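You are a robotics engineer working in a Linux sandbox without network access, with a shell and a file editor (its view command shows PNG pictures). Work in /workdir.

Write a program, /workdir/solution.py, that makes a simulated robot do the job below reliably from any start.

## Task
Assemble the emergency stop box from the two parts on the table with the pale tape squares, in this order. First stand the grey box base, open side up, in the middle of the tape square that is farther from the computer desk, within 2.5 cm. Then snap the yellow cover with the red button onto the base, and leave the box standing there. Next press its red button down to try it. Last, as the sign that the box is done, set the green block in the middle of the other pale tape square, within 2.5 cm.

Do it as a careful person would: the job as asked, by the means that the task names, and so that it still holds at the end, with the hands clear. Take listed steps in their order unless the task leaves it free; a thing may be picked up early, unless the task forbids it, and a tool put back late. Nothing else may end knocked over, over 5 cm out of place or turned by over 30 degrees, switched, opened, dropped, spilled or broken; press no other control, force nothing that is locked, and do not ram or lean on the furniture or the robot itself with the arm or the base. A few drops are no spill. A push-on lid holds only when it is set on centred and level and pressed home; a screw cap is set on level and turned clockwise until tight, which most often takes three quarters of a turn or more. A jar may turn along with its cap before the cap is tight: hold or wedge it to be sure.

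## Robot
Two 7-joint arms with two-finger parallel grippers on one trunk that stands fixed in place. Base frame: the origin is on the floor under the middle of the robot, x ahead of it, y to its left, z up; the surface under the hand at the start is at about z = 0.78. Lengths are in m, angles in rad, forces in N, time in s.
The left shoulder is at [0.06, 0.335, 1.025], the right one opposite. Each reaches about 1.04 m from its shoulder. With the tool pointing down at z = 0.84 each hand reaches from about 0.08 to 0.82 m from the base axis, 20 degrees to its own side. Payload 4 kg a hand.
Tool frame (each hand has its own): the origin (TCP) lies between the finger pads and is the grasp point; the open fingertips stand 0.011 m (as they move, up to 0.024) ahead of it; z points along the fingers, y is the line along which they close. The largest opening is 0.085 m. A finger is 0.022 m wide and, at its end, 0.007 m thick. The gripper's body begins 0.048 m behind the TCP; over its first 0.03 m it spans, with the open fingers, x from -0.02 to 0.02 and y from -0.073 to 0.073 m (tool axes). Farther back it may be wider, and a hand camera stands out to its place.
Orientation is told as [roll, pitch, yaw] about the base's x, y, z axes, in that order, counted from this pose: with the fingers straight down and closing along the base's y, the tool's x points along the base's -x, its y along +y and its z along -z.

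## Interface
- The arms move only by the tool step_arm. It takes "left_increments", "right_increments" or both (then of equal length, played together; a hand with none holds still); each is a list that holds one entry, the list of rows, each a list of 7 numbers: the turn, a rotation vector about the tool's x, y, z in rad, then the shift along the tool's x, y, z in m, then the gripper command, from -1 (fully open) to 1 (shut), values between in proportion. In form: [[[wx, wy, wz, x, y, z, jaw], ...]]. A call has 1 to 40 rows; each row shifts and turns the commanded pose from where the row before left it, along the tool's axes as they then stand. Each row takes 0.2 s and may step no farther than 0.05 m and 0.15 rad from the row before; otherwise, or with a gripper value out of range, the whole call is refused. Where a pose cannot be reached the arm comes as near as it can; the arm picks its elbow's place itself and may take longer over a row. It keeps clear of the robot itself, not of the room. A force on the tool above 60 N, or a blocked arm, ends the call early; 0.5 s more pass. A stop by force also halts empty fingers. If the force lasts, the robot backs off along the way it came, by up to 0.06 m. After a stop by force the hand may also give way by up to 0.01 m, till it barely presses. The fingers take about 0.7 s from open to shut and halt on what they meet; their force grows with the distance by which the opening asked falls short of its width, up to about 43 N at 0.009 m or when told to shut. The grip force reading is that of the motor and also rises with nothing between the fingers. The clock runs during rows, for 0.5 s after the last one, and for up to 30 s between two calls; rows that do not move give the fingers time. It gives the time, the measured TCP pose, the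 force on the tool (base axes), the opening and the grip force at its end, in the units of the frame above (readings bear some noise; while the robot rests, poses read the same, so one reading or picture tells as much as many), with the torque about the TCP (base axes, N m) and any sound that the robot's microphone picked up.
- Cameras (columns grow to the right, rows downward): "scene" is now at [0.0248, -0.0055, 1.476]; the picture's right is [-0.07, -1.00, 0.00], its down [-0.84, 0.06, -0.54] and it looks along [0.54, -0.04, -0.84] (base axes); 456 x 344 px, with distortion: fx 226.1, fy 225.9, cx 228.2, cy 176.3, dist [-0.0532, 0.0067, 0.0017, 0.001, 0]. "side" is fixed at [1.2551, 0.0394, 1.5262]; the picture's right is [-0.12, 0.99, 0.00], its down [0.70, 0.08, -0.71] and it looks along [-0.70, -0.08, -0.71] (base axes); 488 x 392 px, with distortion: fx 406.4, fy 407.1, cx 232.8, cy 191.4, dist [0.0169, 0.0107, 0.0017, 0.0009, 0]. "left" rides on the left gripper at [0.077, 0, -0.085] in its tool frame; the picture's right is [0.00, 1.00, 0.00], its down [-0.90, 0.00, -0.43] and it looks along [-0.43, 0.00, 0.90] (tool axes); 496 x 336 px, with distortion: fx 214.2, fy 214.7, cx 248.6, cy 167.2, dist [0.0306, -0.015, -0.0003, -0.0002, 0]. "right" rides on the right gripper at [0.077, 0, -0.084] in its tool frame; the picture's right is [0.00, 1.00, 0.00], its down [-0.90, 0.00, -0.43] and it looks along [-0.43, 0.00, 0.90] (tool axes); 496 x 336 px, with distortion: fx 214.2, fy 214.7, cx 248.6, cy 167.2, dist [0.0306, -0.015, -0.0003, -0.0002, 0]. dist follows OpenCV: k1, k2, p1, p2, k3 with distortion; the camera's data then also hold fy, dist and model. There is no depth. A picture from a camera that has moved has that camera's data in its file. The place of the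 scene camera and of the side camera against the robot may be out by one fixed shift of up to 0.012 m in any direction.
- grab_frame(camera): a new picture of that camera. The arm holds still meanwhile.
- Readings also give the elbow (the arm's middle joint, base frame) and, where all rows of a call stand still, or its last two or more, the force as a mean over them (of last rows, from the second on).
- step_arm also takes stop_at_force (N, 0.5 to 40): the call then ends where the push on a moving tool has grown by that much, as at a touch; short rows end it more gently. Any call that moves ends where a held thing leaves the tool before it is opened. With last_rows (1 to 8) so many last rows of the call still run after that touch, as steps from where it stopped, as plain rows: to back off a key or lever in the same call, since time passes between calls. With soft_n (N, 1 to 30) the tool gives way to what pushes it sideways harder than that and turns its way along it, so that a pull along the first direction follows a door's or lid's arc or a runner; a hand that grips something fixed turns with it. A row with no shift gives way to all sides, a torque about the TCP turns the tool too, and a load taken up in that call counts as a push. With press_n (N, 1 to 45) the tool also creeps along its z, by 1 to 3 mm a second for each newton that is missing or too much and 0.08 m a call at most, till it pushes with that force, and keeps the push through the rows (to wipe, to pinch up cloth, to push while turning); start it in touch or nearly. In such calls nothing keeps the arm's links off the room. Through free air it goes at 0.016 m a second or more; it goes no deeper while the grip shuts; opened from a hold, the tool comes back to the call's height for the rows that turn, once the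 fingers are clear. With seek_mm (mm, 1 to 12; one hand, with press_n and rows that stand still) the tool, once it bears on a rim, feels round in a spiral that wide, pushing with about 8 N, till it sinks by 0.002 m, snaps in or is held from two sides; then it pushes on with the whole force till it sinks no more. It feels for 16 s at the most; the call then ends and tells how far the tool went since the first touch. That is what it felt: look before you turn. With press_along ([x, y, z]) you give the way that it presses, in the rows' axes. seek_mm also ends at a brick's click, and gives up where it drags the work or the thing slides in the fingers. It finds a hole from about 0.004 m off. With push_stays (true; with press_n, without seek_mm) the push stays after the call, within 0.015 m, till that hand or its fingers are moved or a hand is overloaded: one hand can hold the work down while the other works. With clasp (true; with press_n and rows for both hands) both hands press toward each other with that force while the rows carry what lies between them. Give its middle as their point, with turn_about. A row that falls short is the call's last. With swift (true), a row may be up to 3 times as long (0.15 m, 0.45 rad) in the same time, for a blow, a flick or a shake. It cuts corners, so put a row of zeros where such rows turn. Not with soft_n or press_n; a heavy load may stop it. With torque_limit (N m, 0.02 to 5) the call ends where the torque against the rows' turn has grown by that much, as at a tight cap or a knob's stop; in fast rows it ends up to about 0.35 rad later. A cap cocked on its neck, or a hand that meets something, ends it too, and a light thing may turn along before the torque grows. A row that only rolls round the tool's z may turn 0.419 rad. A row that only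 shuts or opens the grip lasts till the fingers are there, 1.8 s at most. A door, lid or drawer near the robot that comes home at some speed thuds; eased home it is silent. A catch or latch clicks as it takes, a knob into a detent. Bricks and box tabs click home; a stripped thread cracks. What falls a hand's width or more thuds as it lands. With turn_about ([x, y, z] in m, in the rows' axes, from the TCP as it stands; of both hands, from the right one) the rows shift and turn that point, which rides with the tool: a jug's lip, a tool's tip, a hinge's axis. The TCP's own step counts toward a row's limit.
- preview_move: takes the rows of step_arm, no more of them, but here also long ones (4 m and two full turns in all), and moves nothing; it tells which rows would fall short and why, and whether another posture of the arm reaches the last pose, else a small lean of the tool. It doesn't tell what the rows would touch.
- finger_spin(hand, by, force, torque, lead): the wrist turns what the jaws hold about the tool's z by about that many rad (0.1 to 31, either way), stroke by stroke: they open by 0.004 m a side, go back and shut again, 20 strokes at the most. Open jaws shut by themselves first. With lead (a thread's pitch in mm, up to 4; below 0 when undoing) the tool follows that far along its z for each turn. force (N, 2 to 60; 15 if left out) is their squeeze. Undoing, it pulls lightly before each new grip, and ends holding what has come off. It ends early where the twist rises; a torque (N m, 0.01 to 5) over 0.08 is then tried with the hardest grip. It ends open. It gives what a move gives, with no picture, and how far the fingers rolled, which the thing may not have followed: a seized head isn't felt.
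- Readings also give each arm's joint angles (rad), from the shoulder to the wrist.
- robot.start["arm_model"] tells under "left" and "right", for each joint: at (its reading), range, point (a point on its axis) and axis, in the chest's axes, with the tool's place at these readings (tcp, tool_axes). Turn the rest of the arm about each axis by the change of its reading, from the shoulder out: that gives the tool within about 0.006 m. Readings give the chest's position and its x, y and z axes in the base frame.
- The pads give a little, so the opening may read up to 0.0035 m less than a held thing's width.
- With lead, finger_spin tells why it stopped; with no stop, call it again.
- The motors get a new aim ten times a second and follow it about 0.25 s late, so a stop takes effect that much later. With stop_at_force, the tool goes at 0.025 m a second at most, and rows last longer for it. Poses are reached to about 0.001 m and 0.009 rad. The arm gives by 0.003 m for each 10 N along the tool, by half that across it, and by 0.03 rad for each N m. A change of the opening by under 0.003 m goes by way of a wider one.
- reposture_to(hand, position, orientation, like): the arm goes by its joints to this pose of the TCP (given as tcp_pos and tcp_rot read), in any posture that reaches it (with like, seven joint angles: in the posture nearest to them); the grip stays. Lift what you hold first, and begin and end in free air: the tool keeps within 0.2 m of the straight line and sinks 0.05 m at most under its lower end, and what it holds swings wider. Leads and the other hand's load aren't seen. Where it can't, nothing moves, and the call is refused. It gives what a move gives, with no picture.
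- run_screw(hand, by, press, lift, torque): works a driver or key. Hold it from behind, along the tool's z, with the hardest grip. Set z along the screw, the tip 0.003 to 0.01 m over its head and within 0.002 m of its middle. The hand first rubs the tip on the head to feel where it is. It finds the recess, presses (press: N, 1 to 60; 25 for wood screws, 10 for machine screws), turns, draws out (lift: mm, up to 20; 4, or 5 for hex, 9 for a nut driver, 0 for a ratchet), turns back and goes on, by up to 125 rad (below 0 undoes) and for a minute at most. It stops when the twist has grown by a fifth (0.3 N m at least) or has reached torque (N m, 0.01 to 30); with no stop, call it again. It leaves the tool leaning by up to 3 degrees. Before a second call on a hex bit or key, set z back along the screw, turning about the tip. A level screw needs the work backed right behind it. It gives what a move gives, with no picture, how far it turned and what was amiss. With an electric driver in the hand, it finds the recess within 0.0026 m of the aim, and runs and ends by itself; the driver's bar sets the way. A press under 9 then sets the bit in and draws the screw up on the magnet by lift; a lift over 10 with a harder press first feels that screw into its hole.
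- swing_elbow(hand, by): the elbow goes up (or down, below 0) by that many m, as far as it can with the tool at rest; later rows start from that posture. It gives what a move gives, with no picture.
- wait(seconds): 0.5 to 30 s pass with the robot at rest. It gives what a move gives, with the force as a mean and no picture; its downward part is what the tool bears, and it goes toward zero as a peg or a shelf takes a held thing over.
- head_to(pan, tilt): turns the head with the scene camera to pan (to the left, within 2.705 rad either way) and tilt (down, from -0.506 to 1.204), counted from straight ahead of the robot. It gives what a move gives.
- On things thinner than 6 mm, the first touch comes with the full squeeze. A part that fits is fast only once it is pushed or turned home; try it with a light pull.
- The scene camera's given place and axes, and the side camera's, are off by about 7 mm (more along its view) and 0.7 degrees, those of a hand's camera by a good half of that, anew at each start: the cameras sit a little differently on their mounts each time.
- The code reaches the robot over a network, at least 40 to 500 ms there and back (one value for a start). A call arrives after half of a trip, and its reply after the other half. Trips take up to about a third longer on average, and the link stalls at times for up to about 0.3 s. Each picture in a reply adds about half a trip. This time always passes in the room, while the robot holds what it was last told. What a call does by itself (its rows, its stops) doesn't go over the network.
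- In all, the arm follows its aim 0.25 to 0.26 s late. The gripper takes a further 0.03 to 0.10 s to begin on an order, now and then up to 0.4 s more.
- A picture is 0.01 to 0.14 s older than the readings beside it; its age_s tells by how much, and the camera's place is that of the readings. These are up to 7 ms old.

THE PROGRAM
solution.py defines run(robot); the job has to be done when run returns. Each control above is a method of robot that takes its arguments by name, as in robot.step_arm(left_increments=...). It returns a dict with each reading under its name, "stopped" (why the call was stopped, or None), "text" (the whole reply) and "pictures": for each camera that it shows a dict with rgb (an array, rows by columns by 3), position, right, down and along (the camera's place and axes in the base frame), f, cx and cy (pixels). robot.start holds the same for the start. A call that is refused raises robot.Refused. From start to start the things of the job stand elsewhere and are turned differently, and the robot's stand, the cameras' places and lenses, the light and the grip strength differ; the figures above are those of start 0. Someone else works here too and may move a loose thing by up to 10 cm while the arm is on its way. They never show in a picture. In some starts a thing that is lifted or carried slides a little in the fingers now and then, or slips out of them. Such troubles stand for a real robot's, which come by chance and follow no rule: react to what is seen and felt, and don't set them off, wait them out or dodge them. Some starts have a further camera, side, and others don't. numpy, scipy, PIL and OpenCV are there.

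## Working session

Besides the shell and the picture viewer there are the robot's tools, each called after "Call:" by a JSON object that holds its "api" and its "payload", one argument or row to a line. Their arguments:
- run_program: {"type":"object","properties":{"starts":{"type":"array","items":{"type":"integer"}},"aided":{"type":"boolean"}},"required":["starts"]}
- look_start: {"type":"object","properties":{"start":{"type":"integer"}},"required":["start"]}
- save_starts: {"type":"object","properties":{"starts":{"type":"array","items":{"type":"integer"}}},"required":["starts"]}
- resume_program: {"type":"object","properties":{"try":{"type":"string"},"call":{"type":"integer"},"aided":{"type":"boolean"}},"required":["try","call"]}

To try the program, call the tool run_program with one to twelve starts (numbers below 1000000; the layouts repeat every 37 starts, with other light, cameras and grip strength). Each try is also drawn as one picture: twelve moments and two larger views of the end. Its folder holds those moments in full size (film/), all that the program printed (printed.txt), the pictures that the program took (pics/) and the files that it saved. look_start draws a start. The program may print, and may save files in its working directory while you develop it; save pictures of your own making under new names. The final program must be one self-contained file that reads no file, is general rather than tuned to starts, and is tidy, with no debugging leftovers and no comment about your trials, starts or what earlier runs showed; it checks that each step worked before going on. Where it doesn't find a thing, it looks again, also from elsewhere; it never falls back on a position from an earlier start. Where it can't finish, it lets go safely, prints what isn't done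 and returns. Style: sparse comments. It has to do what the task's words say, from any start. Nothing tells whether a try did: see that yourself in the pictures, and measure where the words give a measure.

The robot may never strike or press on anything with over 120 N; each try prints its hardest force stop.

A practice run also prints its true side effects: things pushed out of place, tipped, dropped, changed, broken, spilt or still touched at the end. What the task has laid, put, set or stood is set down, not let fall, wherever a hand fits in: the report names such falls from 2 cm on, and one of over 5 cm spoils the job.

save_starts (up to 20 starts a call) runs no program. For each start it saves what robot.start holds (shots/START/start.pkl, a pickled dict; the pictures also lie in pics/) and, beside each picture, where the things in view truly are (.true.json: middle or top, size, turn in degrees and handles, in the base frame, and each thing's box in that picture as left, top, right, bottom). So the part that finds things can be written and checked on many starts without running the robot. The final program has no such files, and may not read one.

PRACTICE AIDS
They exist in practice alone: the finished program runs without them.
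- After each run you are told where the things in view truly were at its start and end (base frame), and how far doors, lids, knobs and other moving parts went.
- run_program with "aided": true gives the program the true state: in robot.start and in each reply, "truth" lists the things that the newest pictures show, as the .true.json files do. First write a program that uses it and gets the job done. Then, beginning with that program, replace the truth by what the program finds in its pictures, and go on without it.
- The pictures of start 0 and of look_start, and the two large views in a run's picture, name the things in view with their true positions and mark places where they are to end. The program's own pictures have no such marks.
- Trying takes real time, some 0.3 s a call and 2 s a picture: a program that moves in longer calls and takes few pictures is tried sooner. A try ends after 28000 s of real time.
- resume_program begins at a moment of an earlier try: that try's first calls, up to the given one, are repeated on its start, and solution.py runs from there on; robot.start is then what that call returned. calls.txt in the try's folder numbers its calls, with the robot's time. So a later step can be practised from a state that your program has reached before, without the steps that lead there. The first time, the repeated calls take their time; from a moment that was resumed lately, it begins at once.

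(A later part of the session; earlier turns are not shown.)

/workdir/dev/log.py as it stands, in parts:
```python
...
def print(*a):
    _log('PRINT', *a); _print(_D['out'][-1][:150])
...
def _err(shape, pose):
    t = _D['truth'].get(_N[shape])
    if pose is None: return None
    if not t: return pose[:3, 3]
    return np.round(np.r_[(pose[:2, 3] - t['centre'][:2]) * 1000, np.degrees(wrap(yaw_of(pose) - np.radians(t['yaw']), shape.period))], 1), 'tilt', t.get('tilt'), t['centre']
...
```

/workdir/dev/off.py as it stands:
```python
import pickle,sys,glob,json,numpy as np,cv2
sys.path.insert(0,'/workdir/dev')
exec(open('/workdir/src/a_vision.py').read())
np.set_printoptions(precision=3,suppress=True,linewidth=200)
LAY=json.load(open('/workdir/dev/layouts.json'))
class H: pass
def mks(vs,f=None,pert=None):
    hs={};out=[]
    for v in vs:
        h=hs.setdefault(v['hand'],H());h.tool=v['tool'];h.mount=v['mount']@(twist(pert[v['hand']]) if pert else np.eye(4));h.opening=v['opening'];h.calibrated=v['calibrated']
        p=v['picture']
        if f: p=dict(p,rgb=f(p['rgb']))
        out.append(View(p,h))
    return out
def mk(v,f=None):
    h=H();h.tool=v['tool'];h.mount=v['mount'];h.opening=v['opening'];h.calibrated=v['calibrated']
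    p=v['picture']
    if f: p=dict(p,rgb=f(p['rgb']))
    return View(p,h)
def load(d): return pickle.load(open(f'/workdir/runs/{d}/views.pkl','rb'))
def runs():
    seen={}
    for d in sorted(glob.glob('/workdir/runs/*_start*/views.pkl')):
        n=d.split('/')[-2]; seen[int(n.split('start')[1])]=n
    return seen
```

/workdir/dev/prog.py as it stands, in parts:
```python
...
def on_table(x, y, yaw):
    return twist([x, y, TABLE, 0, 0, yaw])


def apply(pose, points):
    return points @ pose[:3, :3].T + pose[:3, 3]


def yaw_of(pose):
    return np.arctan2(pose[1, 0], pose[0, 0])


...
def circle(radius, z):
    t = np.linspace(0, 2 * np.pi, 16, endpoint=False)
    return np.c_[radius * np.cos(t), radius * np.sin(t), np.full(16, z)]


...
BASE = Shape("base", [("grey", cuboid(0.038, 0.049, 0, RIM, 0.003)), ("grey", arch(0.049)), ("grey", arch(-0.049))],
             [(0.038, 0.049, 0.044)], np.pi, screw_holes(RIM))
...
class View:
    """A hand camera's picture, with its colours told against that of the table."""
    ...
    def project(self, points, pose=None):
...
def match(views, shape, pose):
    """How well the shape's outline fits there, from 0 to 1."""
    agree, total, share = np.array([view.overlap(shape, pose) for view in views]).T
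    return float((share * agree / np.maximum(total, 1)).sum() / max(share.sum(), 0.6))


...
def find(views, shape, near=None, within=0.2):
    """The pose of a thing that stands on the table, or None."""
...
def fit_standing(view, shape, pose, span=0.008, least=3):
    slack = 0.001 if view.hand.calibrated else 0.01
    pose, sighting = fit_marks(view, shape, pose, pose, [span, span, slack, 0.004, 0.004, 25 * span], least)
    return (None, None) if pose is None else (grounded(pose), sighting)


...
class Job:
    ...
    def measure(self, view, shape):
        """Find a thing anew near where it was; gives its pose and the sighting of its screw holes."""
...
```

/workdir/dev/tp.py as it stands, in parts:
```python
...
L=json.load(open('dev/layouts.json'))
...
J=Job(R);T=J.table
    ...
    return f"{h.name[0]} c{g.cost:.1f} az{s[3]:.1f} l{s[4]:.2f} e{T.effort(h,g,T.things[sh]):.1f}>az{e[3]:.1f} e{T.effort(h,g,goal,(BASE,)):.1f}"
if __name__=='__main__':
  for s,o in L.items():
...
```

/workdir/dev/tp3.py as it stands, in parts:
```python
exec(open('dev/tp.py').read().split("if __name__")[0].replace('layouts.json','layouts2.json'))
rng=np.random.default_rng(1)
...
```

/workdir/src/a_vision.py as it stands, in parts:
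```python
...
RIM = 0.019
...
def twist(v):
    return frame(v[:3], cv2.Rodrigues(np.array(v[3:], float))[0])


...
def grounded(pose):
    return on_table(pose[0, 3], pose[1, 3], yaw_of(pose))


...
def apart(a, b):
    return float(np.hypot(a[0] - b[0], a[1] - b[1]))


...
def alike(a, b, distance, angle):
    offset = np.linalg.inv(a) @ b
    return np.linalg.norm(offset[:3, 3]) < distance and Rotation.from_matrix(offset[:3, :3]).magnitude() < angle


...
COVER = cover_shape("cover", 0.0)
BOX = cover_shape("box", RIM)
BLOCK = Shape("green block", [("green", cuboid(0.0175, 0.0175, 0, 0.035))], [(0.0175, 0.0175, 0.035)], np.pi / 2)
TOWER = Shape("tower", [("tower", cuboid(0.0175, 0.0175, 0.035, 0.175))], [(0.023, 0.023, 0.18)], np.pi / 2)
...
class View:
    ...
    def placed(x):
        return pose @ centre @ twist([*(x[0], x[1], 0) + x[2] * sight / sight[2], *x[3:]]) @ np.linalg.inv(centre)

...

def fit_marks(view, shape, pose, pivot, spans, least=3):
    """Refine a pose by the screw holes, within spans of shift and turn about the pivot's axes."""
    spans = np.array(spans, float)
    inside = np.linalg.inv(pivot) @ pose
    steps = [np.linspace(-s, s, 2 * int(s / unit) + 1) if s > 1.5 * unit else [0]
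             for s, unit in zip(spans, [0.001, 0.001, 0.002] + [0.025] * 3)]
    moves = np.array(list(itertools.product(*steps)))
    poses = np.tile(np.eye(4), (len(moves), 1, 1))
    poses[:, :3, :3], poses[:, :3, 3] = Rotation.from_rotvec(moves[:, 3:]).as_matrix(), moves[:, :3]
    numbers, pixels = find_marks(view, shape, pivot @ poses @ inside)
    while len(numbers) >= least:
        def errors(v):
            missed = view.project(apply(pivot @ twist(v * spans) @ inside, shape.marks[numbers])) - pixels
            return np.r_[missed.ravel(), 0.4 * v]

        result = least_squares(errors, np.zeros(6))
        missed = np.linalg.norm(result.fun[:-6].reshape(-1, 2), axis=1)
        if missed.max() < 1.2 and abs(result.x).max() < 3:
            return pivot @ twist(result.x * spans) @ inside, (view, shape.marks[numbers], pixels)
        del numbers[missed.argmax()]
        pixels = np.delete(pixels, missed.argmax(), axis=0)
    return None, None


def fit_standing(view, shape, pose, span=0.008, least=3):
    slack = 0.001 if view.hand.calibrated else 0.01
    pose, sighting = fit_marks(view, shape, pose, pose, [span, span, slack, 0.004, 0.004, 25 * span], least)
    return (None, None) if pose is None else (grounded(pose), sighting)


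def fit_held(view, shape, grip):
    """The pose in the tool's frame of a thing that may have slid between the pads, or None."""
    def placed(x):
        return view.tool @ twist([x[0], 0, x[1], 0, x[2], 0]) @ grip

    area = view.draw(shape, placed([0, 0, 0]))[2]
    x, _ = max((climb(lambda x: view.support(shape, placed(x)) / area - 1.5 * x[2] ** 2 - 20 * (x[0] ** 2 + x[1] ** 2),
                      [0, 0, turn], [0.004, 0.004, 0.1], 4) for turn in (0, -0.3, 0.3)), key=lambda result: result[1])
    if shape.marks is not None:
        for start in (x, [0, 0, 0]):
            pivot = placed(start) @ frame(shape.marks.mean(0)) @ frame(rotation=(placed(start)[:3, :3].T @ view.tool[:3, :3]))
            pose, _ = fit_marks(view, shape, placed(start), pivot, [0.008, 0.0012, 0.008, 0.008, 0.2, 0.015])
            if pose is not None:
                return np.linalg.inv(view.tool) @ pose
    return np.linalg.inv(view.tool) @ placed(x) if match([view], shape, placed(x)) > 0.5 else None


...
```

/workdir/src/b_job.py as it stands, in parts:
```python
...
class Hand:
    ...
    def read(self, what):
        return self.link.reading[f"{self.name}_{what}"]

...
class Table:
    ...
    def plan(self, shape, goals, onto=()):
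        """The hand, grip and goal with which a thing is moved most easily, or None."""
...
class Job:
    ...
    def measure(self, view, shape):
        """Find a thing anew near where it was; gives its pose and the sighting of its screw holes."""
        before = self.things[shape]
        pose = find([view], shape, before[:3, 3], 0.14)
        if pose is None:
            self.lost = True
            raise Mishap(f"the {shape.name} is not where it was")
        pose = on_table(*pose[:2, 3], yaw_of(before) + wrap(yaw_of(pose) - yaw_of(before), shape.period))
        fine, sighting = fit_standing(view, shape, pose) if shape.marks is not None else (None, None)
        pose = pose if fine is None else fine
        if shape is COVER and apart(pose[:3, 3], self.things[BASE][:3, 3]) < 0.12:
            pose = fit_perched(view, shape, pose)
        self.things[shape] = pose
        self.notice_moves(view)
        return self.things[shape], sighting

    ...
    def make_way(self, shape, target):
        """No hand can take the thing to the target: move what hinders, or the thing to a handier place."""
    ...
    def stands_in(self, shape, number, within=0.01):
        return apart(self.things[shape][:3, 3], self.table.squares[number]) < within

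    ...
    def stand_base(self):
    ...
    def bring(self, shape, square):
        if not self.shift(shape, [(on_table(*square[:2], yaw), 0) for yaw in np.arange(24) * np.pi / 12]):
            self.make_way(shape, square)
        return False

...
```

```bash
cd /workdir; python3 - <<'E'
import glob,re,numpy as np
for f in sorted(glob.glob('runs/0*_start*/log.txt')):
    first={};done=set();out=[]
    for l in open(f):
        m=re.search(r"([\d.]+) find (base|cover|green block) #\d+ \(array\(\[(.*?)\]\), 'tilt', \d+, \[(.*?)\]\)",l)
        if m and m[2] not in done:
            p=np.array([float(x) for x in m[4].split(',')]);e=np.array([float(x) for x in m[3].split(',')])
            if np.hypot(*e[:2])>30: continue
            if m[2] in first and np.linalg.norm(p-first[m[2]])>0.01: out.append((m[1],m[2],first[m[2]][:2].tolist(),p[:2].tolist()))
            first[m[2]]=p
        m=re.search(r"preclose (base|cover|green block)",l)
        if m: done.add(m[1])
    if out: print(f.split('/')[1],out)
E
cat dev/rs.py; cat dev/build.sh
```

```text
013_start39 [('109.1', 'base', [0.606, 0.092], [0.586, 0.187])]
013_start42 [('101.0', 'base', [0.695, 0.053], [0.733, 0.014])]
013_start47 [('101.5', 'base', [0.727, 0.186], [0.648, 0.245])]
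013_start51 [('91.3', 'base', [0.628, 0.039], [0.713, 0.044])]
014_start8 [('96.6', 'base', [0.73, 0.063], [0.683, 0.014])]
017_start98 [('105.9', 'base', [0.609, 0.036], [0.691, 0.089])]
import sys,glob,re,pickle,json,numpy as np
L=json.load(open('/workdir/dev/layouts.json'))
for d in sorted(glob.glob(f'/workdir/runs/{sys.argv[1]}_start*'),key=lambda d:int(d.split('start')[1])):
    s=int(d.split('start')[1]);o=L[str(s%37)]
    try: lines=open(d+'/log.txt').read().split('\n')
    except: print(s,'no log');continue
    V=pickle.load(open(d+'/views.pkl','rb'));T=V[-1]['truth'];out=[f'{s}({s%37})']
    if T:
        g=lambda n:np.array(T[n]['centre'])
        out+=['base %.0f'%(1000*np.linalg.norm(g('switch box base')[:2]-o['box_sq'][:2])),'block %.0f'%(1000*np.linalg.norm(g('green wooden block')[:2]-o['block_sq'][:2]))]
    out.append('pics %d'%len(V));print(*out)
    for l in lines:
        m=re.search(r'slid \[([^\]]*)\]',l)
        if ('PRINT' in l and 'is done' not in l) or 'move!' in l or 'travel!' in l or 'reposture' in l or 'perched True' in l or 'FAULT' in l or 'None' in l and ('find ' in l or 'fit_' in l.split('(')[0] or 'plan' in l) and "'tilt', None" not in l or 'push_home False' in l or m and np.linalg.norm(list(map(float,m.group(1).split())))>7 or 'Error' in l:
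            print('    ',l[:330 if 'travel!' in l else 170].replace('array',''))
#!/bin/bash
cd /workdir
( cat src/a_vision.py; echo; echo; cat src/b_job.py ) > dev/prog.py
cp dev/prog.py solution.py
for f in "$@"; do ( echo; echo; cat $f ) >> solution.py; done
python -m py_compile solution.py && wc -l solution.py
```

```bash
cd /workdir; dev/build.sh dev/log.py; cat dev/log.py | head -80
```

```text
1344 solution.py
import pickle, time, traceback
np.set_printoptions(precision=3, suppress=True, linewidth=200)
_D = dict(truth={}, views=[], link=None, out=[])
_N = {BASE: 'switch box base', COVER: 'switch box cover', BOX: 'switch box base', BLOCK: 'green wooden block', TOWER: 'blue wooden block'}
_print = print
def _log(*a):
    t = _D['link'].reading['time_s'] if _D['link'] else 0
    _D['out'].append(f"{t:6.1f} " + ' '.join(str(x) for x in a))
def print(*a):
    _log('PRINT', *a); _print(_D['out'][-1][:150])
def _tr(d):
    t = d.get('truth')
    if t: _D['truth'].update({x['name']: x for x in (t['things'] if isinstance(t, dict) else t)})
def _err(shape, pose):
    t = _D['truth'].get(_N[shape])
    if pose is None: return None
    if not t: return pose[:3, 3]
    return np.round(np.r_[(pose[:2, 3] - t['centre'][:2]) * 1000, np.degrees(wrap(yaw_of(pose) - np.radians(t['yaw']), shape.period))], 1), 'tilt', t.get('tilt'), t['centre']
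def _picture(self, camera):
    _D['link'] = self
    self.call("wait", seconds=0.5)
    d = self.robot.grab_frame(camera=camera); _tr(d)
    return d["pictures"][camera]
Link.picture = _picture
def _look(self):
    p = self.link.picture(self.name)
    _D['views'].append(dict(t=self.link.reading['time_s'], hand=self.name, picture=p, tool=self.tool, mount=self.mount, opening=self.opening, calibrated=self.calibrated,
                            hold=self.grip and self.grip.hold, held=self.grip and self.grip.shape.name, truth=dict(_D['truth'])))
    return View(p, self)
Hand.look = _look
def _wrap(owner, name, fmt):
    f = getattr(owner, name) if owner else globals()[name]
    def g(*a, **k):
        r = f(*a, **k); s = fmt(r, *a, **k)
        if s is not None: _log(name, *s)
        return r
    setattr(owner, name, g) if owner else globals().__setitem__(name, g)
_wrap(None, 'find', lambda r, v, sh, *a: (sh.name, f'#{len(_D["views"])-1}', _err(sh, r), r is not None and round(match(v, sh, r), 2)))
_wrap(None, 'fit_standing', lambda r, v, sh, *a: (sh.name, _err(sh, r[0]), r[1] and len(r[1][1])))
_wrap(None, 'fit_mount', lambda r, m, *a: ((np.linalg.inv(m) @ r[0])[:3, 3] * 1000, round(r[1], 2)))
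_wrap(None, 'fit_held', lambda r, v, sh, g: (sh.name, f'#{len(_D["views"])-1}', None) if r is None else (sh.name, f'#{len(_D["views"])-1}', 'slid', np.round((r - g)[:3, 3] * 1000, 1), cv2.Rodrigues(r[:3, :3] @ g[:3, :3].T)[0].ravel(), _err(sh, v.tool @ r), round(match([v], sh, v.tool @ r), 2)))
_wrap(None, 'find_squares', lambda r, v: r)
_wrap(None, 'find_screens', lambda r, p: r)
_wrap(Table, 'plan', lambda r, T, sh, *a: (sh.name, None) if r is None else (sh.name, r[0].name, r[1].stance(T.things[sh]), r[1].stance(r[2]), r[1].cost))
_wrap(Table, 'route', lambda r, T, h, e: (h.name, len(r), e) + ((np.array(r),) if len(r) > 1 else ()))
_wrap(Hand, 'set_jaw', lambda r, h, o: (h.name, o, h.opening))
_wrap(Hand, 'lower', lambda r, h: (round(h.load_pose[2, 3] - TABLE, 4),))
_wrap(Hand, 'reposture', lambda r, h: (h.name, h.read('joint angles')))
_wrap(None, 'fit_perched', lambda r, v, sh, p: (is_perched(r), r[:3, 3], r[2, 2]))
_wrap(Job, 'push_home', lambda r, *a: (r,))
_wrap(Job, 'park', lambda r, J, h: (h.name, h.read('joint angles')))
_mv = Hand.move
def _move(self, stance, step=0.04, touch=None):
    try:
        r = _mv(self, stance, step, touch)
    except Mishap as m:
        _log('   move!', self.name, self.stance, self.opening, m); raise
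    e = self.stance - stance
    if touch or abs(e[:3]).max() > 0.005 or abs(e[3:]).max() > 0.02 or self.link.reading.get('heard'):
        _log('   move', self.name, touch, r, self.stance, 'err', e, 'F', self.read('wrist_force'), 'q', self.read('joint angles'), self.link.reading.get('heard'))
    return r
Hand.move = _move
_tv = Hand.travel
def _travel(self, stance):
    _pv = self.link.robot.preview_move
    try: _tv(self, stance)
    except Mishap:
        _log('   travel!', self.name, self.stance, stance, self.read('joint angles'), _pv(**{f"{self.name}_increments": [self.rows_to(stance, 0.045)[:40]]})['text']); raise
Hand.travel = _travel
_m = match
def match(views, shape, pose):
    r = _m(views, shape, pose)
    import sys
    if sys._getframe(1).f_code.co_name == 'pick': _log('preclose', shape.name, f'#{len(_D["views"])-1}', round(r, 2))
    return r
_run = run
def run(robot):
    _tr(robot.start); t0 = time.process_time()
    try:
        _run(robot)
```

Call:
{"api": "run_program", "payload": {
  "starts": [134,171,108,110],
  "aided": true
}}

```text
start 134: the program ran to its end; ended at 298 s after 189 calls; force stops 0; side effects: none; picture: runs/018_start134/film.png
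truly, at the start (base frame, m): switch box base middle [0.642, 0.097, 0.802], turned -10.0 degrees; near tape square top [0.831, -0.163, 0.78], turned 0.0 degrees; red stop button middle [0.67, -0.22, 0.845], slid to 0.0 (shut 0.0, open 0.004); green wooden block middle [0.975, 0.154, 0.797], turned 147.0 degrees; far tape square top [0.668, 0.145, 0.78], turned 0.0 degrees; switch box cover middle [0.67, -0.22, 0.803], turned 0.0 degrees; contact actuator middle [0.642, 0.097, 0.808], slid to -0.0 (shut 0.0, open 0.004); orange wooden block middle [0.627, -0.556, 0.802], turned -7.0 degrees
truly, at the end (base frame, m): switch box base middle [0.83, -0.16, 0.802], turned -60.0 degrees; near tape square top [0.831, -0.163, 0.78], turned 0.0 degrees; red stop button middle [0.83, -0.16, 0.859], slid to 0.0044 (shut 0.0, open 0.004); green wooden block middle [0.669, 0.148, 0.797], turned 90.0 degrees; far tape square top [0.668, 0.145, 0.78], turned 0.0 degrees; orange wooden block middle [0.627, -0.556, 0.802], turned -7.0 degrees; yellow wooden block middle [0.625, -0.626, 0.802], turned 4.0 degrees; white wooden block middle [0.691, -0.554, 0.802], turned 5.0 degrees; block tray middle [0.705, -0.59, 0.793], turned 0.0 degrees
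truly, parts that move: red stop button slides from 0 (shut) to 4 (open) mm: 0 at the start, 0 to 4.5 on the way, 4.4 at the end; contact actuator slides from 0 (shut) to 4 (open) mm: -0 at the start, -0 to 3.5 on the way, 3.4 at the end; pendant enabling bar slides from 0 (shut) to 2 (open) mm: -0 at the start, -0 to -0 on the way, -0 at the end; pendant store key slides from 0 (shut) to 2 (open) mm: -0 at the start, -0 to -0 on the way, -0 at the end; pendant speed key slides from 0 (shut) to 2 (open) mm: -0 at the start, -0 to -0 on the way, -0 at the end
 107.9 PRINT Trying again: the base is not between the fingers
 297.6 PRINT The job is done.

start 171: the program ran to its end; ended at 286 s after 174 calls; force stops 0; side effects: none; picture: runs/018_start171/film.png
truly, at the start (base frame, m): switch box base middle [0.642, 0.097, 0.802], turned -10.0 degrees; near tape square top [0.831, -0.163, 0.78], turned 0.0 degrees; red stop button middle [0.67, -0.22, 0.845], slid to 0.0 (shut 0.0, open 0.004); green wooden block middle [0.975, 0.154, 0.797], turned 147.0 degrees; far tape square top [0.668, 0.145, 0.78], turned 0.0 degrees; switch box cover middle [0.67, -0.22, 0.803], turned 0.0 degrees; contact actuator middle [0.642, 0.097, 0.808], slid to -0.0 (shut 0.0, open 0.004)
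truly, at the end (base frame, m): switch box base middle [0.828, -0.162, 0.802], turned -90.0 degrees; near tape square top [0.831, -0.163, 0.78], turned 0.0 degrees; red stop button middle [0.828, -0.162, 0.859], slid to 0.0045 (shut 0.0, open 0.004); green wooden block middle [0.669, 0.15, 0.797], turned 87.0 degrees; far tape square top [0.668, 0.145, 0.78], turned 0.0 degrees; orange wooden block middle [0.627, -0.556, 0.802], turned -7.0 degrees; yellow wooden block middle [0.625, -0.626, 0.802], turned 4.0 degrees; white wooden block middle [0.691, -0.554, 0.802], turned 5.0 degrees; block tray middle [0.705, -0.59, 0.793], turned 0.0 degrees
truly, parts that move: red stop button slides from 0 (shut) to 4 (open) mm: 0 at the start, 0 to 4.5 on the way, 4.5 at the end; contact actuator slides from 0 (shut) to 4 (open) mm: -0 at the start, -0 to 3.5 on the way, 3.4 at the end; pendant enabling bar slides from 0 (shut) to 2 (open) mm: -0 at the start, -0 to -0 on the way, -0 at the end; pendant store key slides from 0 (shut) to 2 (open) mm: -0 at the start, -0 to -0 on the way, -0 at the end; pendant speed key slides from 0 (shut) to 2 (open) mm: -0 at the start, -0 to -0 on the way, -0 at the end
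 285.5 PRINT The job is done.

start 108: the program ran to its end; ended at 279 s after 195 calls; force stops 0; side effects: none; picture: runs/018_start108/film.png
truly, at the start (base frame, m): switch box base middle [0.631, 0.217, 0.802], turned 136.0 degrees; near tape square top [0.781, -0.163, 0.78], turned 0.0 degrees; red stop button middle [0.62, -0.22, 0.845], slid to 0.0 (shut 0.0, open 0.004); green wooden block middle [0.73, 0.097, 0.797], turned -122.0 degrees; far tape square top [0.618, 0.145, 0.78], turned 0.0 degrees; switch box cover middle [0.62, -0.22, 0.803], turned 0.0 degrees; contact actuator middle [0.631, 0.217, 0.808], slid to -0.0 (shut 0.0, open 0.004); orange wooden block middle [0.577, -0.556, 0.802], turned -7.0 degrees; white wooden block middle [0.641, -0.554, 0.802], turned 5.0 degrees
truly, at the end (base frame, m): switch box base middle [0.778, -0.161, 0.802], turned 120.0 degrees; near tape square top [0.781, -0.163, 0.78], turned 0.0 degrees; red stop button middle [0.778, -0.161, 0.859], slid to 0.0044 (shut 0.0, open 0.004); green wooden block middle [0.617, 0.146, 0.797], turned -75.0 degrees; far tape square top [0.618, 0.145, 0.78], turned 0.0 degrees; orange wooden block middle [0.577, -0.556, 0.802], turned -7.0 degrees; white wooden block middle [0.641, -0.554, 0.802], turned 5.0 degrees; yellow wooden block middle [0.575, -0.626, 0.802], turned 4.0 degrees; block tray middle [0.655, -0.59, 0.793], turned 0.0 degrees; yellow wooden block middle [0.81, -0.465, 0.797], turned 22.0 degrees
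truly, parts that move: red stop button slides from 0 (shut) to 4 (open) mm: 0 at the start, 0 to 4.5 on the way, 4.4 at the end; contact actuator slides from 0 (shut) to 4 (open) mm: -0 at the start, -0 to 3.5 on the way, 3.4 at the end; pendant enabling bar slides from 0 (shut) to 2 (open) mm: -0 at the start, -0 to -0 on the way, -0 at the end
 159.2 PRINT Trying again: the cover has slid in the fingers
 278.6 PRINT The job is done.

start 110: the program ran to its end; ended at 341 s after 215 calls; force stops 0; side effects: none; picture: runs/018_start110/film.png
truly, at the start (base frame, m): switch box base middle [0.718, 0.04, 0.802], turned -128.0 degrees; near tape square top [0.831, -0.163, 0.78], turned 0.0 degrees; red stop button middle [0.67, -0.22, 0.845], slid to 0.0 (shut 0.0, open 0.004); green wooden block middle [0.926, 0.066, 0.797], turned 15.0 degrees; far tape square top [0.668, 0.145, 0.78], turned 0.0 degrees; switch box cover middle [0.67, -0.22, 0.803], turned 0.0 degrees
truly, at the end (base frame, m): switch box base middle [0.829, -0.161, 0.802], turned -114.0 degrees; near tape square top [0.831, -0.163, 0.78], turned 0.0 degrees; red stop button middle [0.829, -0.161, 0.859], slid to 0.0045 (shut 0.0, open 0.004); green wooden block middle [0.669, 0.146, 0.797], turned 0.0 degrees; far tape square top [0.668, 0.145, 0.78], turned 0.0 degrees; orange wooden block middle [0.627, -0.556, 0.802], turned -7.0 degrees; yellow wooden block middle [0.625, -0.626, 0.802], turned 4.0 degrees; white wooden block middle [0.691, -0.554, 0.802], turned 5.0 degrees; block tray middle [0.705, -0.59, 0.793], turned 0.0 degrees
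truly, parts that move: red stop button slides from 0 (shut) to 4 (open) mm: 0 at the start, 0 to 4.5 on the way, 4.5 at the end; contact actuator slides from 0 (shut) to 4 (open) mm: -0 at the start, -0 to 3.5 on the way, 3.4 at the end; pendant enabling bar slides from 0 (shut) to 2 (open) mm: -0 at the start, -0 to -0 on the way, -0 at the end
 195.9 PRINT Trying again: the cover has slid in the fingers
 341.1 PRINT The job is done.
```

```bash
cd /workdir; python3 dev/rs.py 018; for s in 134 171; do grep -A22 "plan green" runs/018_start$s/log.txt | cut -c1-220 | grep -v park; echo; done
```

```text
108(34) base 4 block 1 pics 32
      159.2 fit_held cover #16 slid [-8.1 -0.1 13. ] [-0.002 -0.042  0.001] (([-0.5,  0.2, -0.4]), 'tilt', 2, [0.799, -0.282, 0.805]) 0.8
      159.2 PRINT Trying again: the cover has slid in the fingers
110(36) base 3 block 1 pics 34
      178.4 fit_standing base None None
      190.6 push_home False
      195.9 PRINT Trying again: the cover has slid in the fingers
      331.9 reposture left [-0.222, 0.305, 0.113, 1.384, -0.031, 1.45, 0.335]
134(23) base 3 block 3 pics 31
      107.9 PRINT Trying again: the base is not between the fingers
      288.2 reposture left [-0.223, 0.307, 0.113, 1.379, -0.033, 1.459, 0.333]
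171(23) base 3 block 5 pics 28
      275.7 reposture left [-0.223, 0.305, 0.11, 1.384, -0.03, 1.452, 0.333]
 232.4 plan green block left [0.966 0.146 0.809 0.26  1.15 ] [ 0.664  0.15   0.809 -0.6    1.15 ] 4.8999999999999995
 235.9 set_jaw left 0.07 0.0709
 235.9 route left 1 [0.918 0.133 0.915 0.26  1.15 ]
 240.5 find green block #25 (array([1. , 1. , 0.9]), 'tilt', 0, [0.975, 0.154, 0.797]) 0.85
 240.5 plan green block left [0.97  0.154 0.809 0.225 1.15 ] [ 0.665  0.151  0.809 -0.785  1.15 ] 6.0123889803846895
 240.5 set_jaw left 0.07 0.0709
 240.5 route left 1 [0.922 0.143 0.915 0.225 1.15 ]
 244.6 find green block #26 (array([0.5, 0. , 0.3]), 'tilt', 0, [0.975, 0.154, 0.797]) 0.85
 252.4    move left 3 False [0.97  0.154 0.809 0.214 1.152] err [-0.     0.001  0.    -0.     0.002] F [-1.0, 0.5, -0.2] q [0.663, 1.525, 1.073, 0.801, -0.264, 0.176, -0.967] None
 253.6 preclose green block #27 0.86
 255.9 set_jaw left 0 0.0491
 257.4 route left 2 [ 0.665  0.151  0.827 -0.785  1.15 ] [[ 0.969  0.153  0.827  0.213  1.15 ]
 [ 0.665  0.151  0.827 -0.785  1.15 ]]
 264.2 fit_held green block #28 slid [-3.5 -0.   4. ] [0. 0. 0.] (array([ 1.8, -1.5,  0.2]), 'tilt', 0, [0.668, 0.147, 0.817]) 0.9
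 268.9    move left 2.5 True [ 0.665  0.152  0.809 -0.791  1.149] err [ 0.001  0.     0.008 -0.     0.   ] F [1.0, 0.5, 0.7] q [0.36, 1.112, 0.602, 1.981, 0.829, -1.438, -0.485] None
 270.1 lower -0.0044
 271.4 set_jaw left 0.0711 0.0715
 275.4 set_jaw left 0.085 0.085
 276.6 find green block #29 (array([ 1. ,  0.5, -0.8]), 'tilt', 0, [0.669, 0.148, 0.797]) 0.87
 288.2 reposture left [-0.223, 0.307, 0.113, 1.379, -0.033, 1.459, 0.333]
 288.2 set_jaw right 0.085 0.0851
 288.2 route right 1 [ 0.797 -0.164  0.969 -0.     0.45 ]
 293.5 find box #30 (array([-0.5,  0. ,  0.9]), 'tilt', 0, [0.83, -0.16, 0.802]) 0.92
 293.5 fit_standing box (array([-0.3, -0. ,  0.3]), 'tilt', 0, [0.83, -0.16, 0.802]) 4

 219.1 plan green block left [0.969 0.15  0.809 0.195 1.15 ] [ 0.664  0.15   0.809 -0.385  1.15 ] 3.7
 221.7 set_jaw left 0.07 0.0706
 221.7 route left 1 [0.92  0.141 0.915 0.195 1.15 ]
 225.8 find green block #22 (array([1. , 1. , 2.6]), 'tilt', 0, [0.975, 0.154, 0.797]) 0.84
 225.8 plan green block left [0.97  0.154 0.809 0.255 1.15 ] [ 0.665  0.152  0.809 -0.785  1.15 ] 6.0123889803846895
 225.8 set_jaw left 0.07 0.0706
 225.8 route left 1 [0.922 0.141 0.915 0.255 1.15 ]
 229.2 find green block #23 (array([0.5, 0.5, 2.6]), 'tilt', 0, [0.975, 0.154, 0.797]) 0.85
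 235.4    move left 3 False [0.968 0.154 0.806 0.256 1.155] err [-0.002  0.001 -0.003  0.001  0.005] F [0.3, 0.5, 0.1] q [0.67, 1.55, 1.112, 0.759, -0.194, 0.244, -1.093] None
 239.7 preclose green block #24 0.86
 241.9 set_jaw left 0 0.0491
 243.5 route left 2 [ 0.665  0.152  0.827 -0.785  1.15 ] [[ 0.969  0.153  0.827  0.255  1.145]
 [ 0.665  0.152  0.827 -0.785  1.15 ]]
 250.6 fit_held green block #25 slid [-3.5 -0.   4.5] [0. 0. 0.] (array([ 2.5, -2.1,  2.9]), 'tilt', 0, [0.667, 0.148, 0.814]) 0.89
 256.3    move left 2.5 True [ 0.666  0.154  0.809 -0.786  1.152] err [0.003 0.001 0.007 0.001 0.007] F [-0.1, -0.2, 0.7] q [0.408, 1.148, 0.684, 1.983, 0.803, -1.501, -0.541] None
 257.6 lower -0.0048
 258.8 set_jaw left 0.0711 0.0717
 262.8 set_jaw left 0.085 0.0852
 264.0 find green block #26 (array([ 1. , -1. ,  2.2]), 'tilt', 0, [0.669, 0.15, 0.797]) 0.86
 275.7 reposture left [-0.223, 0.305, 0.11, 1.384, -0.03, 1.452, 0.333]
 275.7 set_jaw right 0.085 0.0852
 275.7 route right 1 [ 0.796 -0.164  0.972 -0.     0.45 ]
 280.4 find box #27 (array([ 0. ,  0. , -0.3]), 'tilt', 0, [0.828, -0.162, 0.802]) 0.94
 280.4 fit_standing box (array([0. , 0.5, 0.1]), 'tilt', 0, [0.828, -0.162, 0.802]) 4
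```

View /workdir/runs/018_start134/film.png

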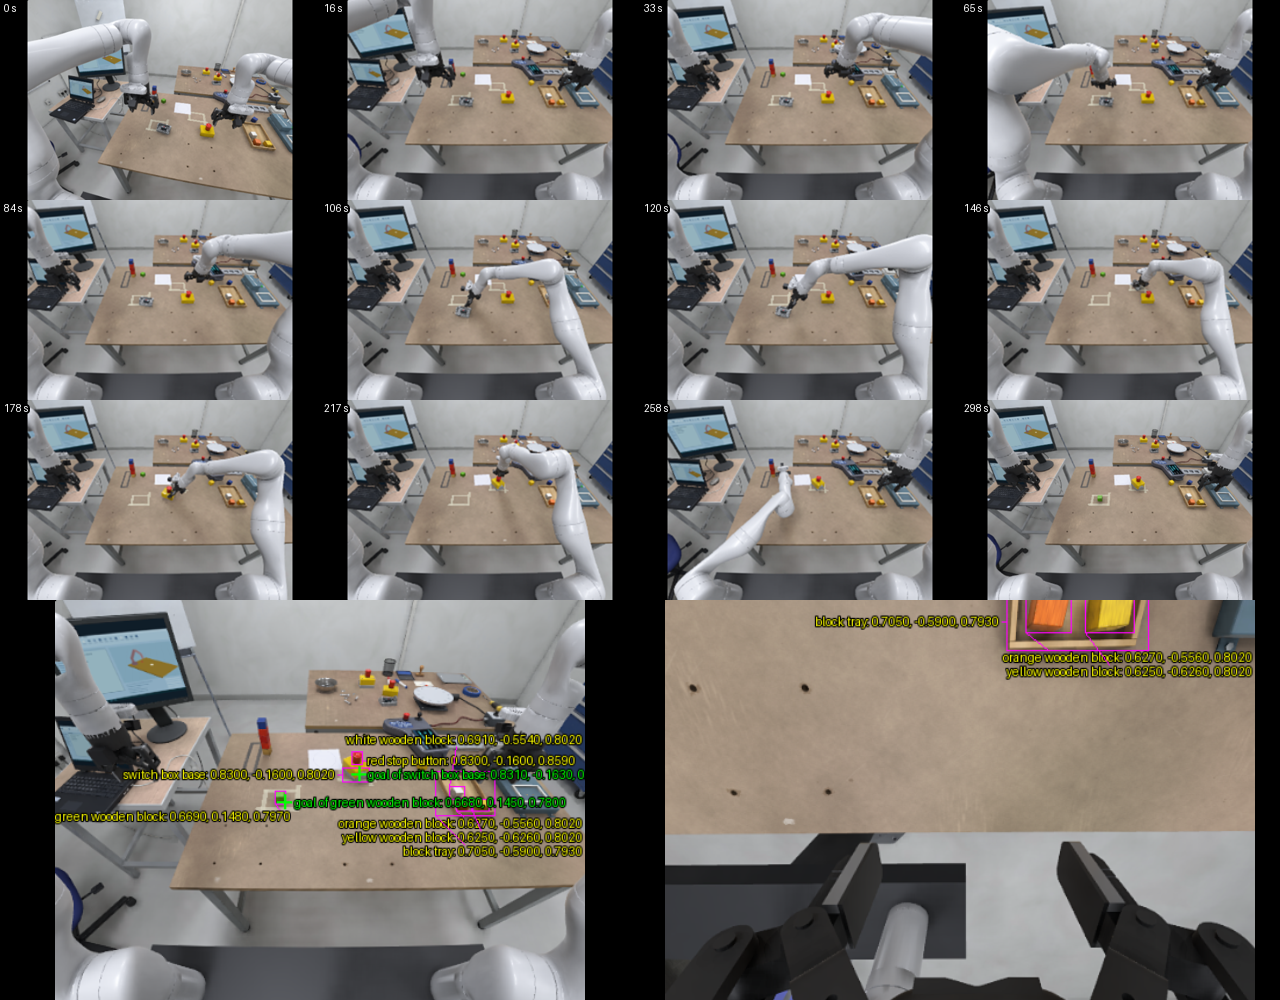

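```bash
cd /workdir; sed -n '/plan cover/,/find box/p' runs/018_start110/log.txt | cut -c1-220 | grep -v park | head -50; grep -c "fit_standing base None" runs/01[3-8]*/log.txt | grep -v ":0"
```

```text
 144.4 plan cover right [ 0.67  -0.239  0.815  1.57   0.5  ] [ 0.811 -0.154  0.834 -0.401  0.5  ] 0.0
 144.4 route left 1 [0.48 0.46 1.08 0.   0.  ]
 149.7 set_jaw right 0.085 0.0852
 149.7 route right 1 [ 0.67  -0.289  0.915  1.57   0.5  ]
 155.7 find cover #14 (array([ 0. , -0.5,  0. ]), 'tilt', 0, [0.67, -0.22, 0.803]) 0.92
 155.7 fit_standing cover (array([-0.1, -0. , -0. ]), 'tilt', 0, [0.67, -0.22, 0.803]) 4
 163.0    move right 3 False [ 0.669 -0.238  0.813  1.571  0.501] err [-0.001  0.001 -0.002  0.     0.001] F [-1.0, -0.4, -0.7] q [-0.463, 1.169, -0.901, 1.154, 0.354, 1.047, 1.393] None
 165.3 preclose cover #15 0.81
 167.8 set_jaw right 0 0.0759
 170.1 route right 3 [ 0.729 -0.244  0.833 -0.401  0.5  ] [[ 0.669 -0.239  0.833  1.57   0.501]
 [ 0.629 -0.241  0.833  0.584  0.501]
 [ 0.729 -0.244  0.833 -0.401  0.5  ]]
 178.4 fit_held cover #16 slid [-3.8 -0.2  3.2] [ 0.003 -0.074  0.001] (array([-1.3,  0.4, -0.1]), 'tilt', 4, [0.745, -0.252, 0.816]) 0.83
 178.4 find base #16 (array([  7. ,   5. , -15.4]), 'tilt', 0, [0.829, -0.161, 0.802]) 0.78
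 178.4 fit_standing base None None
 184.8 fit_held cover #17 slid [-0.   0.1  0.1] [0.    0.001 0.   ] (array([-0.2, -0.1, -0.1]), 'tilt', 1, [0.836, -0.155, 0.862]) 0.83
 188.0    move right 6 True [ 0.821 -0.143  0.862 -0.674  0.571] err [ 0.     0.001  0.02  -0.003 -0.002] F [-0.4, -0.8, 1.0] q [0.609, 1.206, 0.695, 0.637, -0.159, 1.098, -1.04] None
 190.6 push_home False
 190.6 route right 2 [ 0.717 -0.209  0.836 -0.671  0.573] [[ 0.717 -0.209  0.877 -0.671  0.573]
 [ 0.717 -0.209  0.836 -0.671  0.573]]
 195.9 fit_held cover #18 slid [-3.9  0.4  2.3] [-0.004 -0.051 -0.004] (array([-0.6, -0.2,  0. ]), 'tilt', 4, [0.733, -0.221, 0.817]) 0.84
 195.9 PRINT Trying again: the cover has slid in the fingers
 198.0 fit_held cover #19 slid [-0.   0.1 -0. ] [-0.003 -0.002 -0.002] (array([-0.7, -0.4,  0. ]), 'tilt', 4, [0.733, -0.221, 0.817]) 0.84
 200.8    move right 2.5 True [ 0.719 -0.21   0.825 -0.667  0.581] err [ 0.     0.     0.014 -0.002  0.005] F [-0.1, -0.7, 0.5] q [0.766, 0.991, 0.703, 1.382, -0.115, 0.599, -1.0] None
 202.1 lower 0.0025
 203.3 set_jaw right 0.085 0.085
 206.2 set_jaw right 0.085 0.085
 207.4 find cover #20 (array([-1. ,  1. , -0.4]), 'tilt', 0, [0.736, -0.224, 0.803]) 0.92
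 207.4 fit_standing cover (array([-0.3,  0.5, -0.2]), 'tilt', 0, [0.736, -0.224, 0.803]) 4
 207.4 plan cover right [ 0.721 -0.212  0.815 -0.667  0.6  ] [ 0.821 -0.144  0.834 -0.671  0.6  ] 0.7999999999999998
 207.4 set_jaw right 0.085 0.085
 207.4 route right 1 [ 0.681 -0.181  0.915 -0.667  0.6  ]
 210.6 find cover #21 (array([-1. ,  1. ,  0.7]), 'tilt', 0, [0.736, -0.224, 0.803]) 0.92
 210.6 fit_standing cover (array([-0.5,  0.6, -0.2]), 'tilt', 0, [0.736, -0.224, 0.803]) 4
 216.8    move right 3 False [ 0.72  -0.211  0.815 -0.669  0.602] err [-0.     0.     0.    -0.003  0.002] F [0.1, 0.6, 0.7] q [0.775, 1.012, 0.71, 1.398, -0.103, 0.559, -1.03] None
 218.1 preclose cover #22 0.84
 220.2 set_jaw right 0 0.0758
 221.9 route right 2 [ 0.718 -0.209  0.833 -0.671  0.6  ] [[ 0.718 -0.209  0.833 -0.671  0.6  ]
 [ 0.718 -0.209  0.833 -0.671  0.6  ]]
 225.9 fit_held cover #23 slid [ 0.4 -0.2  1.3] [ 0.003 -0.009  0.001] (array([ 0.7, -0.4,  0.4]), 'tilt', 0, [0.734, -0.221, 0.82]) 0.85
 225.9 find base #23 (array([-1.5, -1. ,  1.2]), 'tilt', 0, [0.829, -0.161, 0.802]) 0.83
 225.9 fit_standing base (array([-0.6, -0.4, -0.4]), 'tilt', 0, [0.829, -0.161, 0.802]) 3
 231.9 fit_held cover #24 slid [ 1.5 -0.   1.1] [-0.     0.025 -0.   ] (array([ 2.2, -1. , -0.3]), 'tilt', 1, [0.827, -0.161, 0.863]) 0.83
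 236.9    move right 6 False [ 0.809 -0.153  0.839 -0.41   0.58 ] err [ 0.001 -0.    -0.001  0.001 -0.004] F [-0.3, 0.0, 0.0] q [0.611, 1.073, 0.552, 1.019, -0.089, 0.703, -0.782] None
 240.1    move right 12 True [ 0.811 -0.153  0.835 -0.41   0.593] err [ 0.001  0.001  0.018 -0.001  0.013] F [-0.8, -0.1, 0.7] q [0.621, 1.08, 0.56, 1.031, -0.086, 0.679, -0.796] snap
 244.4 push_home True
 245.7 set_jaw right 0.085 0.0851
 248.3 set_jaw right 0.085 0.0851
 249.6 find box #25 (array([ 0. ,  0. , -1.2]), 'tilt', 0, [0.828, -0.161, 0.802]) 0.88
runs/016_start8/log.txt:1
runs/017_start97/log.txt:1
runs/018_start110/log.txt:1
```

```bash
cd /workdir; cat > /tmp/v.py <<'E'
exec(open('dev/off.py').read())
ims=[]
for d,n in (('018_start110',16),('017_start97',20),('018_start110',23)):
    V=load(d);v=V[n];w=mk(v);t=v['truth']['switch box base']
    P=on_table(*t['centre'][:2],np.radians(t['yaw']))
    im=cv2.resize(v['picture']['rgb'],None,fx=3,fy=3,interpolation=cv2.INTER_CUBIC)
    px=w.project(apply(P,BASE.marks))
    for u in px: cv2.circle(im,tuple(((u+0.5)*3).astype(int)),9,(255,0,255),1)
    c=(px.mean(0)*3).astype(int);c=np.clip(c,220,[1488-220,1008-220])
    ims.append(im[c[1]-220:c[1]+220,c[0]-220:c[0]+220])
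    f,s=fit_standing(w,BASE,P);print(d,n,None if f is None else (f[:2,3]-P[:2,3],len(s[1])), match([w],BASE,P), match([w],BASE,find([w],BASE,P[:3,3],0.14)))
cv2.imwrite('dev/m1.png',np.hstack(ims)[...,::-1])
E
python3 /tmp/v.py
```

```text
018_start110 16 (array([-0.001, -0.001]), 4) 0.7583752280108556 0.7803520030198652
017_start97 20 (array([-0.001, -0.   ]), 3) 0.7378881482685742 0.7617600422832981
018_start110 23 (array([-0.001, -0.   ]), 3) 0.8325955734406439 0.8326616965545033
```

View /workdir/dev/m1.png

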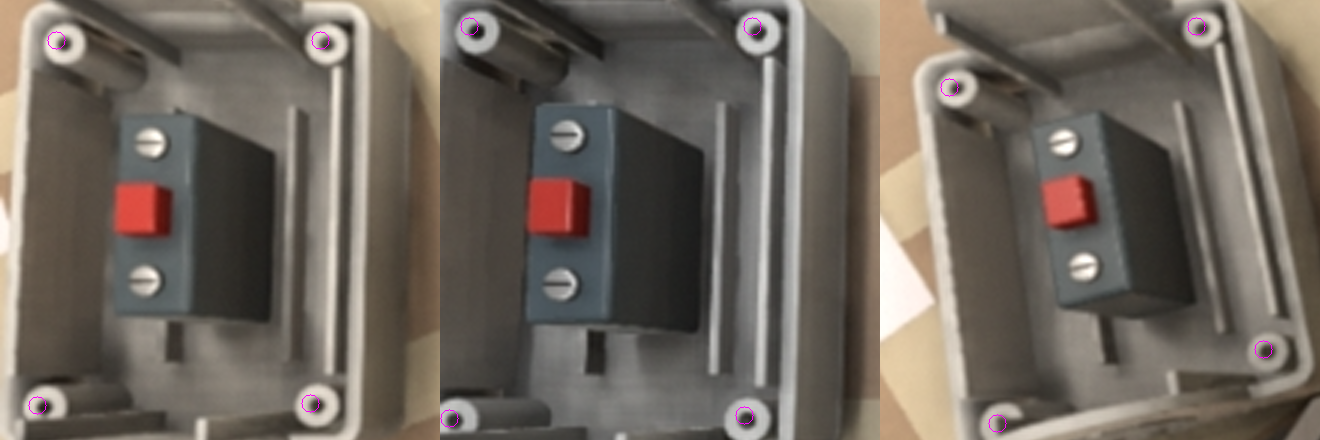

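```bash
cd /workdir; python3 - <<'E'
s=open('src/b_job.py').read()
old='''        fine, sighting = fit_standing(view, shape, pose) if shape.marks is not None else (None, None)
        pose = pose if fine is None else fine
'''
new='''        guesses = [guess for guess in (pose, before) if shape.marks is not None and alike(guess, pose, 0.02, 0.5)]
        fits = [fit for guess in guesses if (fit := fit_standing(view, shape, grounded(guess)))]
        pose, sighting = max(fits, key=lambda fit: len(fit[1][1]), default=(pose, None))
'''
assert old in s
s=s.replace(old,new)
open('src/b_job.py','w').write(s)
s=open('src/a_vision.py').read()
old=s[s.index("def fit_standing("):s.index("def fit_held(")]
new='''def fit_standing(view, shape, pose):
    slack = 0.001 if view.hand.calibrated else 0.01
    fit = fit_marks(view, shape, pose, pose, [0.008, 0.008, slack, 0.004, 0.004, 0.2])
    return fit and (grounded(fit[0]), fit[1])


'''
s=s.replace(old,new)
s=s.replace('''def fit_marks(view, shape, pose, pivot, spans, least=3):
    """Refine a pose by the screw holes, within spans of shift and turn about the pivot's axes."""''','''def fit_marks(view, shape, pose, pivot, spans):
    """A pose refined by the screw holes within spans of shift and turn about the pivot, and their sighting, or None."""''')
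s=s.replace("while len(numbers) >= least:","while len(numbers) >= 3:")
s=s.replace("""        pixels = np.delete(pixels, missed.argmax(), axis=0)
    return None, None
""","""        pixels = np.delete(pixels, missed.argmax(), axis=0)
    return None
""")
old='''            pose, _ = fit_marks(view, shape, placed(start), pivot, [0.008, 0.0012, 0.008, 0.008, 0.2, 0.015])
            if pose is not None:
                return np.linalg.inv(view.tool) @ pose
'''
new='''            if fit := fit_marks(view, shape, placed(start), pivot, [0.008, 0.0012, 0.008, 0.008, 0.2, 0.015]):
                return np.linalg.inv(view.tool) @ fit[0]
'''
assert old in s
s=s.replace(old,new)
open('src/a_vision.py','w').write(s)
s=open('dev/log.py').read()
s=s.replace("(sh.name, _err(sh, r[0]), r[1] and len(r[1][1])))","(sh.name, r and _err(sh, r[0]), r and len(r[1][1])))")
open('dev/log.py','w').write(s)
E
dev/build.sh
cat > dev/tp4.py <<'E'
exec(open('dev/tp.py').read().split("if __name__")[0].replace('layouts.json','layouts2.json'))
rng=np.random.default_rng(int(sys.argv[1]));N=int(sys.argv[2]);mode=sys.argv[3]
log=[]
def shift(shape,goals,onto=()):
    p=T.plan(shape,goals,onto)
    if p is None: return False
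    h,g,goal=p
    log.append(f"{shape.name[:5]}:{h.name[0]}{g.cost:.0f}")
    T.things[shape]=goal;return True
J.shift=shift
def chain():
    for _ in range(8):
        if J.stand_base(): break
    else: return 'base'
    for _ in range(8):
        if not J.stand_base(): continue
        if shift(COVER,[(T.things[BASE]@twist([0,0,RIM,0,0,t]),0) for t in(0,np.pi)],(BASE,)): break
        J.make_way(COVER,T.squares[0])
    else: return 'cover'
    T.things[BOX]=T.things.pop(BASE);del T.things[COVER]
    for _ in range(8):
        J.bring(BLOCK,T.squares[1])
        if J.stands_in(BLOCK,1): return 'ok'
    return 'block'
Ls=[o for o in L.values() if o['tower']]
for k in range(N):
    o=Ls[rng.integers(len(Ls))]
    def rel(key):
        q=Ls[rng.integers(len(Ls))]
        return [*(np.array(q[key][:2])-q['cover'][:2]+o['cover'][:2]+rng.normal(0,0.02,2)),rng.uniform(-180,180)]
    while True:
        if mode=='moved':
            a=rng.uniform(0,7);r=rng.uniform(0.04,0.1)
            base=[o['base'][0]+r*np.cos(a),o['base'][1]+r*np.sin(a),rng.uniform(-180,180)];block=o['block'];tower=o['tower']
        else: base,block,tower=rel('base'),rel('block'),rel('tower')
        if apart(base,block)>0.09 and apart(base,tower)>0.1 and apart(block,tower)>0.08 and apart(base,o['cover'])>0.125 and block[0]<0.985:break
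    T.things.clear();T.things.update({BASE:P(base),COVER:P(o['cover']),BLOCK:P(block),TOWER:P([*tower[:2],0])})
    T.squares=[o['box_sq'],o['block_sq']];log.clear();t0=time.time()
    try: r=chain()
    except Mishap as m: r=str(m)
    if r!='ok' or len(log)>4: print(r,log,np.round(base,2),np.round(block,2),np.round(tower,2),np.round(o['box_sq'],2),round(time.time()-t0),flush=True)
print('done')
E
(timeout 560 python3 dev/tp4.py 1 110 random > /tmp/r1.txt 2>&1 &) ; timeout 560 python3 dev/tp4.py 2 110 moved > /tmp/r2.txt 2>&1; sleep 3; cat /tmp/r1.txt; echo; cat /tmp/r2.txt
```

```text
1258 solution.py
done

no hand can move the base [] [ 0.94  0.1  61.53] [  0.76   0.01 -43.  ] [0.92 0.24 0.  ] [ 0.78 -0.16  0.  ] 1
done
```

```bash
cd /workdir; python3 -m pyflakes solution.py 2>&1 | head; awk 'length>125 {print FILENAME": "FNR": "length}' solution.py; python3 - <<'E'
import ast,re
src=open('solution.py').read();t=ast.parse(src)
names=set()
for n in ast.walk(t):
    if isinstance(n,(ast.FunctionDef,ast.ClassDef)): names.add(n.name)
    if isinstance(n,ast.Assign):
        for x in ast.walk(n):
            if isinstance(x,ast.Name) and isinstance(x.ctx,ast.Store): names.add(x.id)
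            if isinstance(x,ast.Attribute) and isinstance(x.ctx,ast.Store): names.add(x.attr)
print([n for n in names if len(re.findall(r'\b'+n+r'\b',src))<2])
E
grep -n "#" solution.py; cat > /tmp/m.py <<'E'
import sys,pickle
sys.path[:0]=['dev']
from prog import *
class R: start=pickle.load(open('shots/0/start.pkl','rb'))
J=Job(R)
class H: pass
for d,n in (('018_start110',16),('017_start97',20),('018_start110',23)):
    v=pickle.load(open(f'runs/{d}/views.pkl','rb'))[n];h=H();h.tool=v['tool'];h.mount=v['mount'];h.opening=v['opening'];h.calibrated=True
    t=v['truth']['switch box base'];P=on_table(*t['centre'][:2],np.radians(t['yaw']))
    J.things.clear();J.things[BASE]=P@twist([0.001,0.001,0,0,0,0.02])
    p,s=J.measure(View(v['picture'],h),BASE);print(p[:2,3]-P[:2,3],yaw_of(p)-yaw_of(P),s and len(s[1]))
E
python3 /tmp/m.py
```

```text
python3.13: No module named pyflakes
solution.py: 402: 126
solution.py: 804: 128
solution.py: 986: 129
['run']
18:CARRY = 0.018  # height of a load's foot on its way
19:OVER_SEAT = 0.04  # height over its seat at which the cover clears the base's arches
22:# Geometry. Poses are 4 x 4 matrices; a thing's origin is the middle of its foot.
88:# The things: convex coloured parts, and four screw holes as fine marks.
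113:    solids: list  # upright boxes: half width, half length, height
150:# Seeing
527:# Moving. A stance is the tool's x, y, z, the way that its camera side faces, and its lean that way.
578:    hold: np.ndarray  # the thing's pose in the tool's frame
887:    # Getting about
921:    # Finding things
1005:    # Handling things
1115:    # The steps. Each gives True once it is seen to be done, and is called again otherwise.
[-0.00058258 -0.00054392] -0.0004434899699465866 4
[-0.00077927 -0.00043994] -0.006210140249972795 3
[-0.00057004 -0.00042702] -0.007557526553596761 3
```

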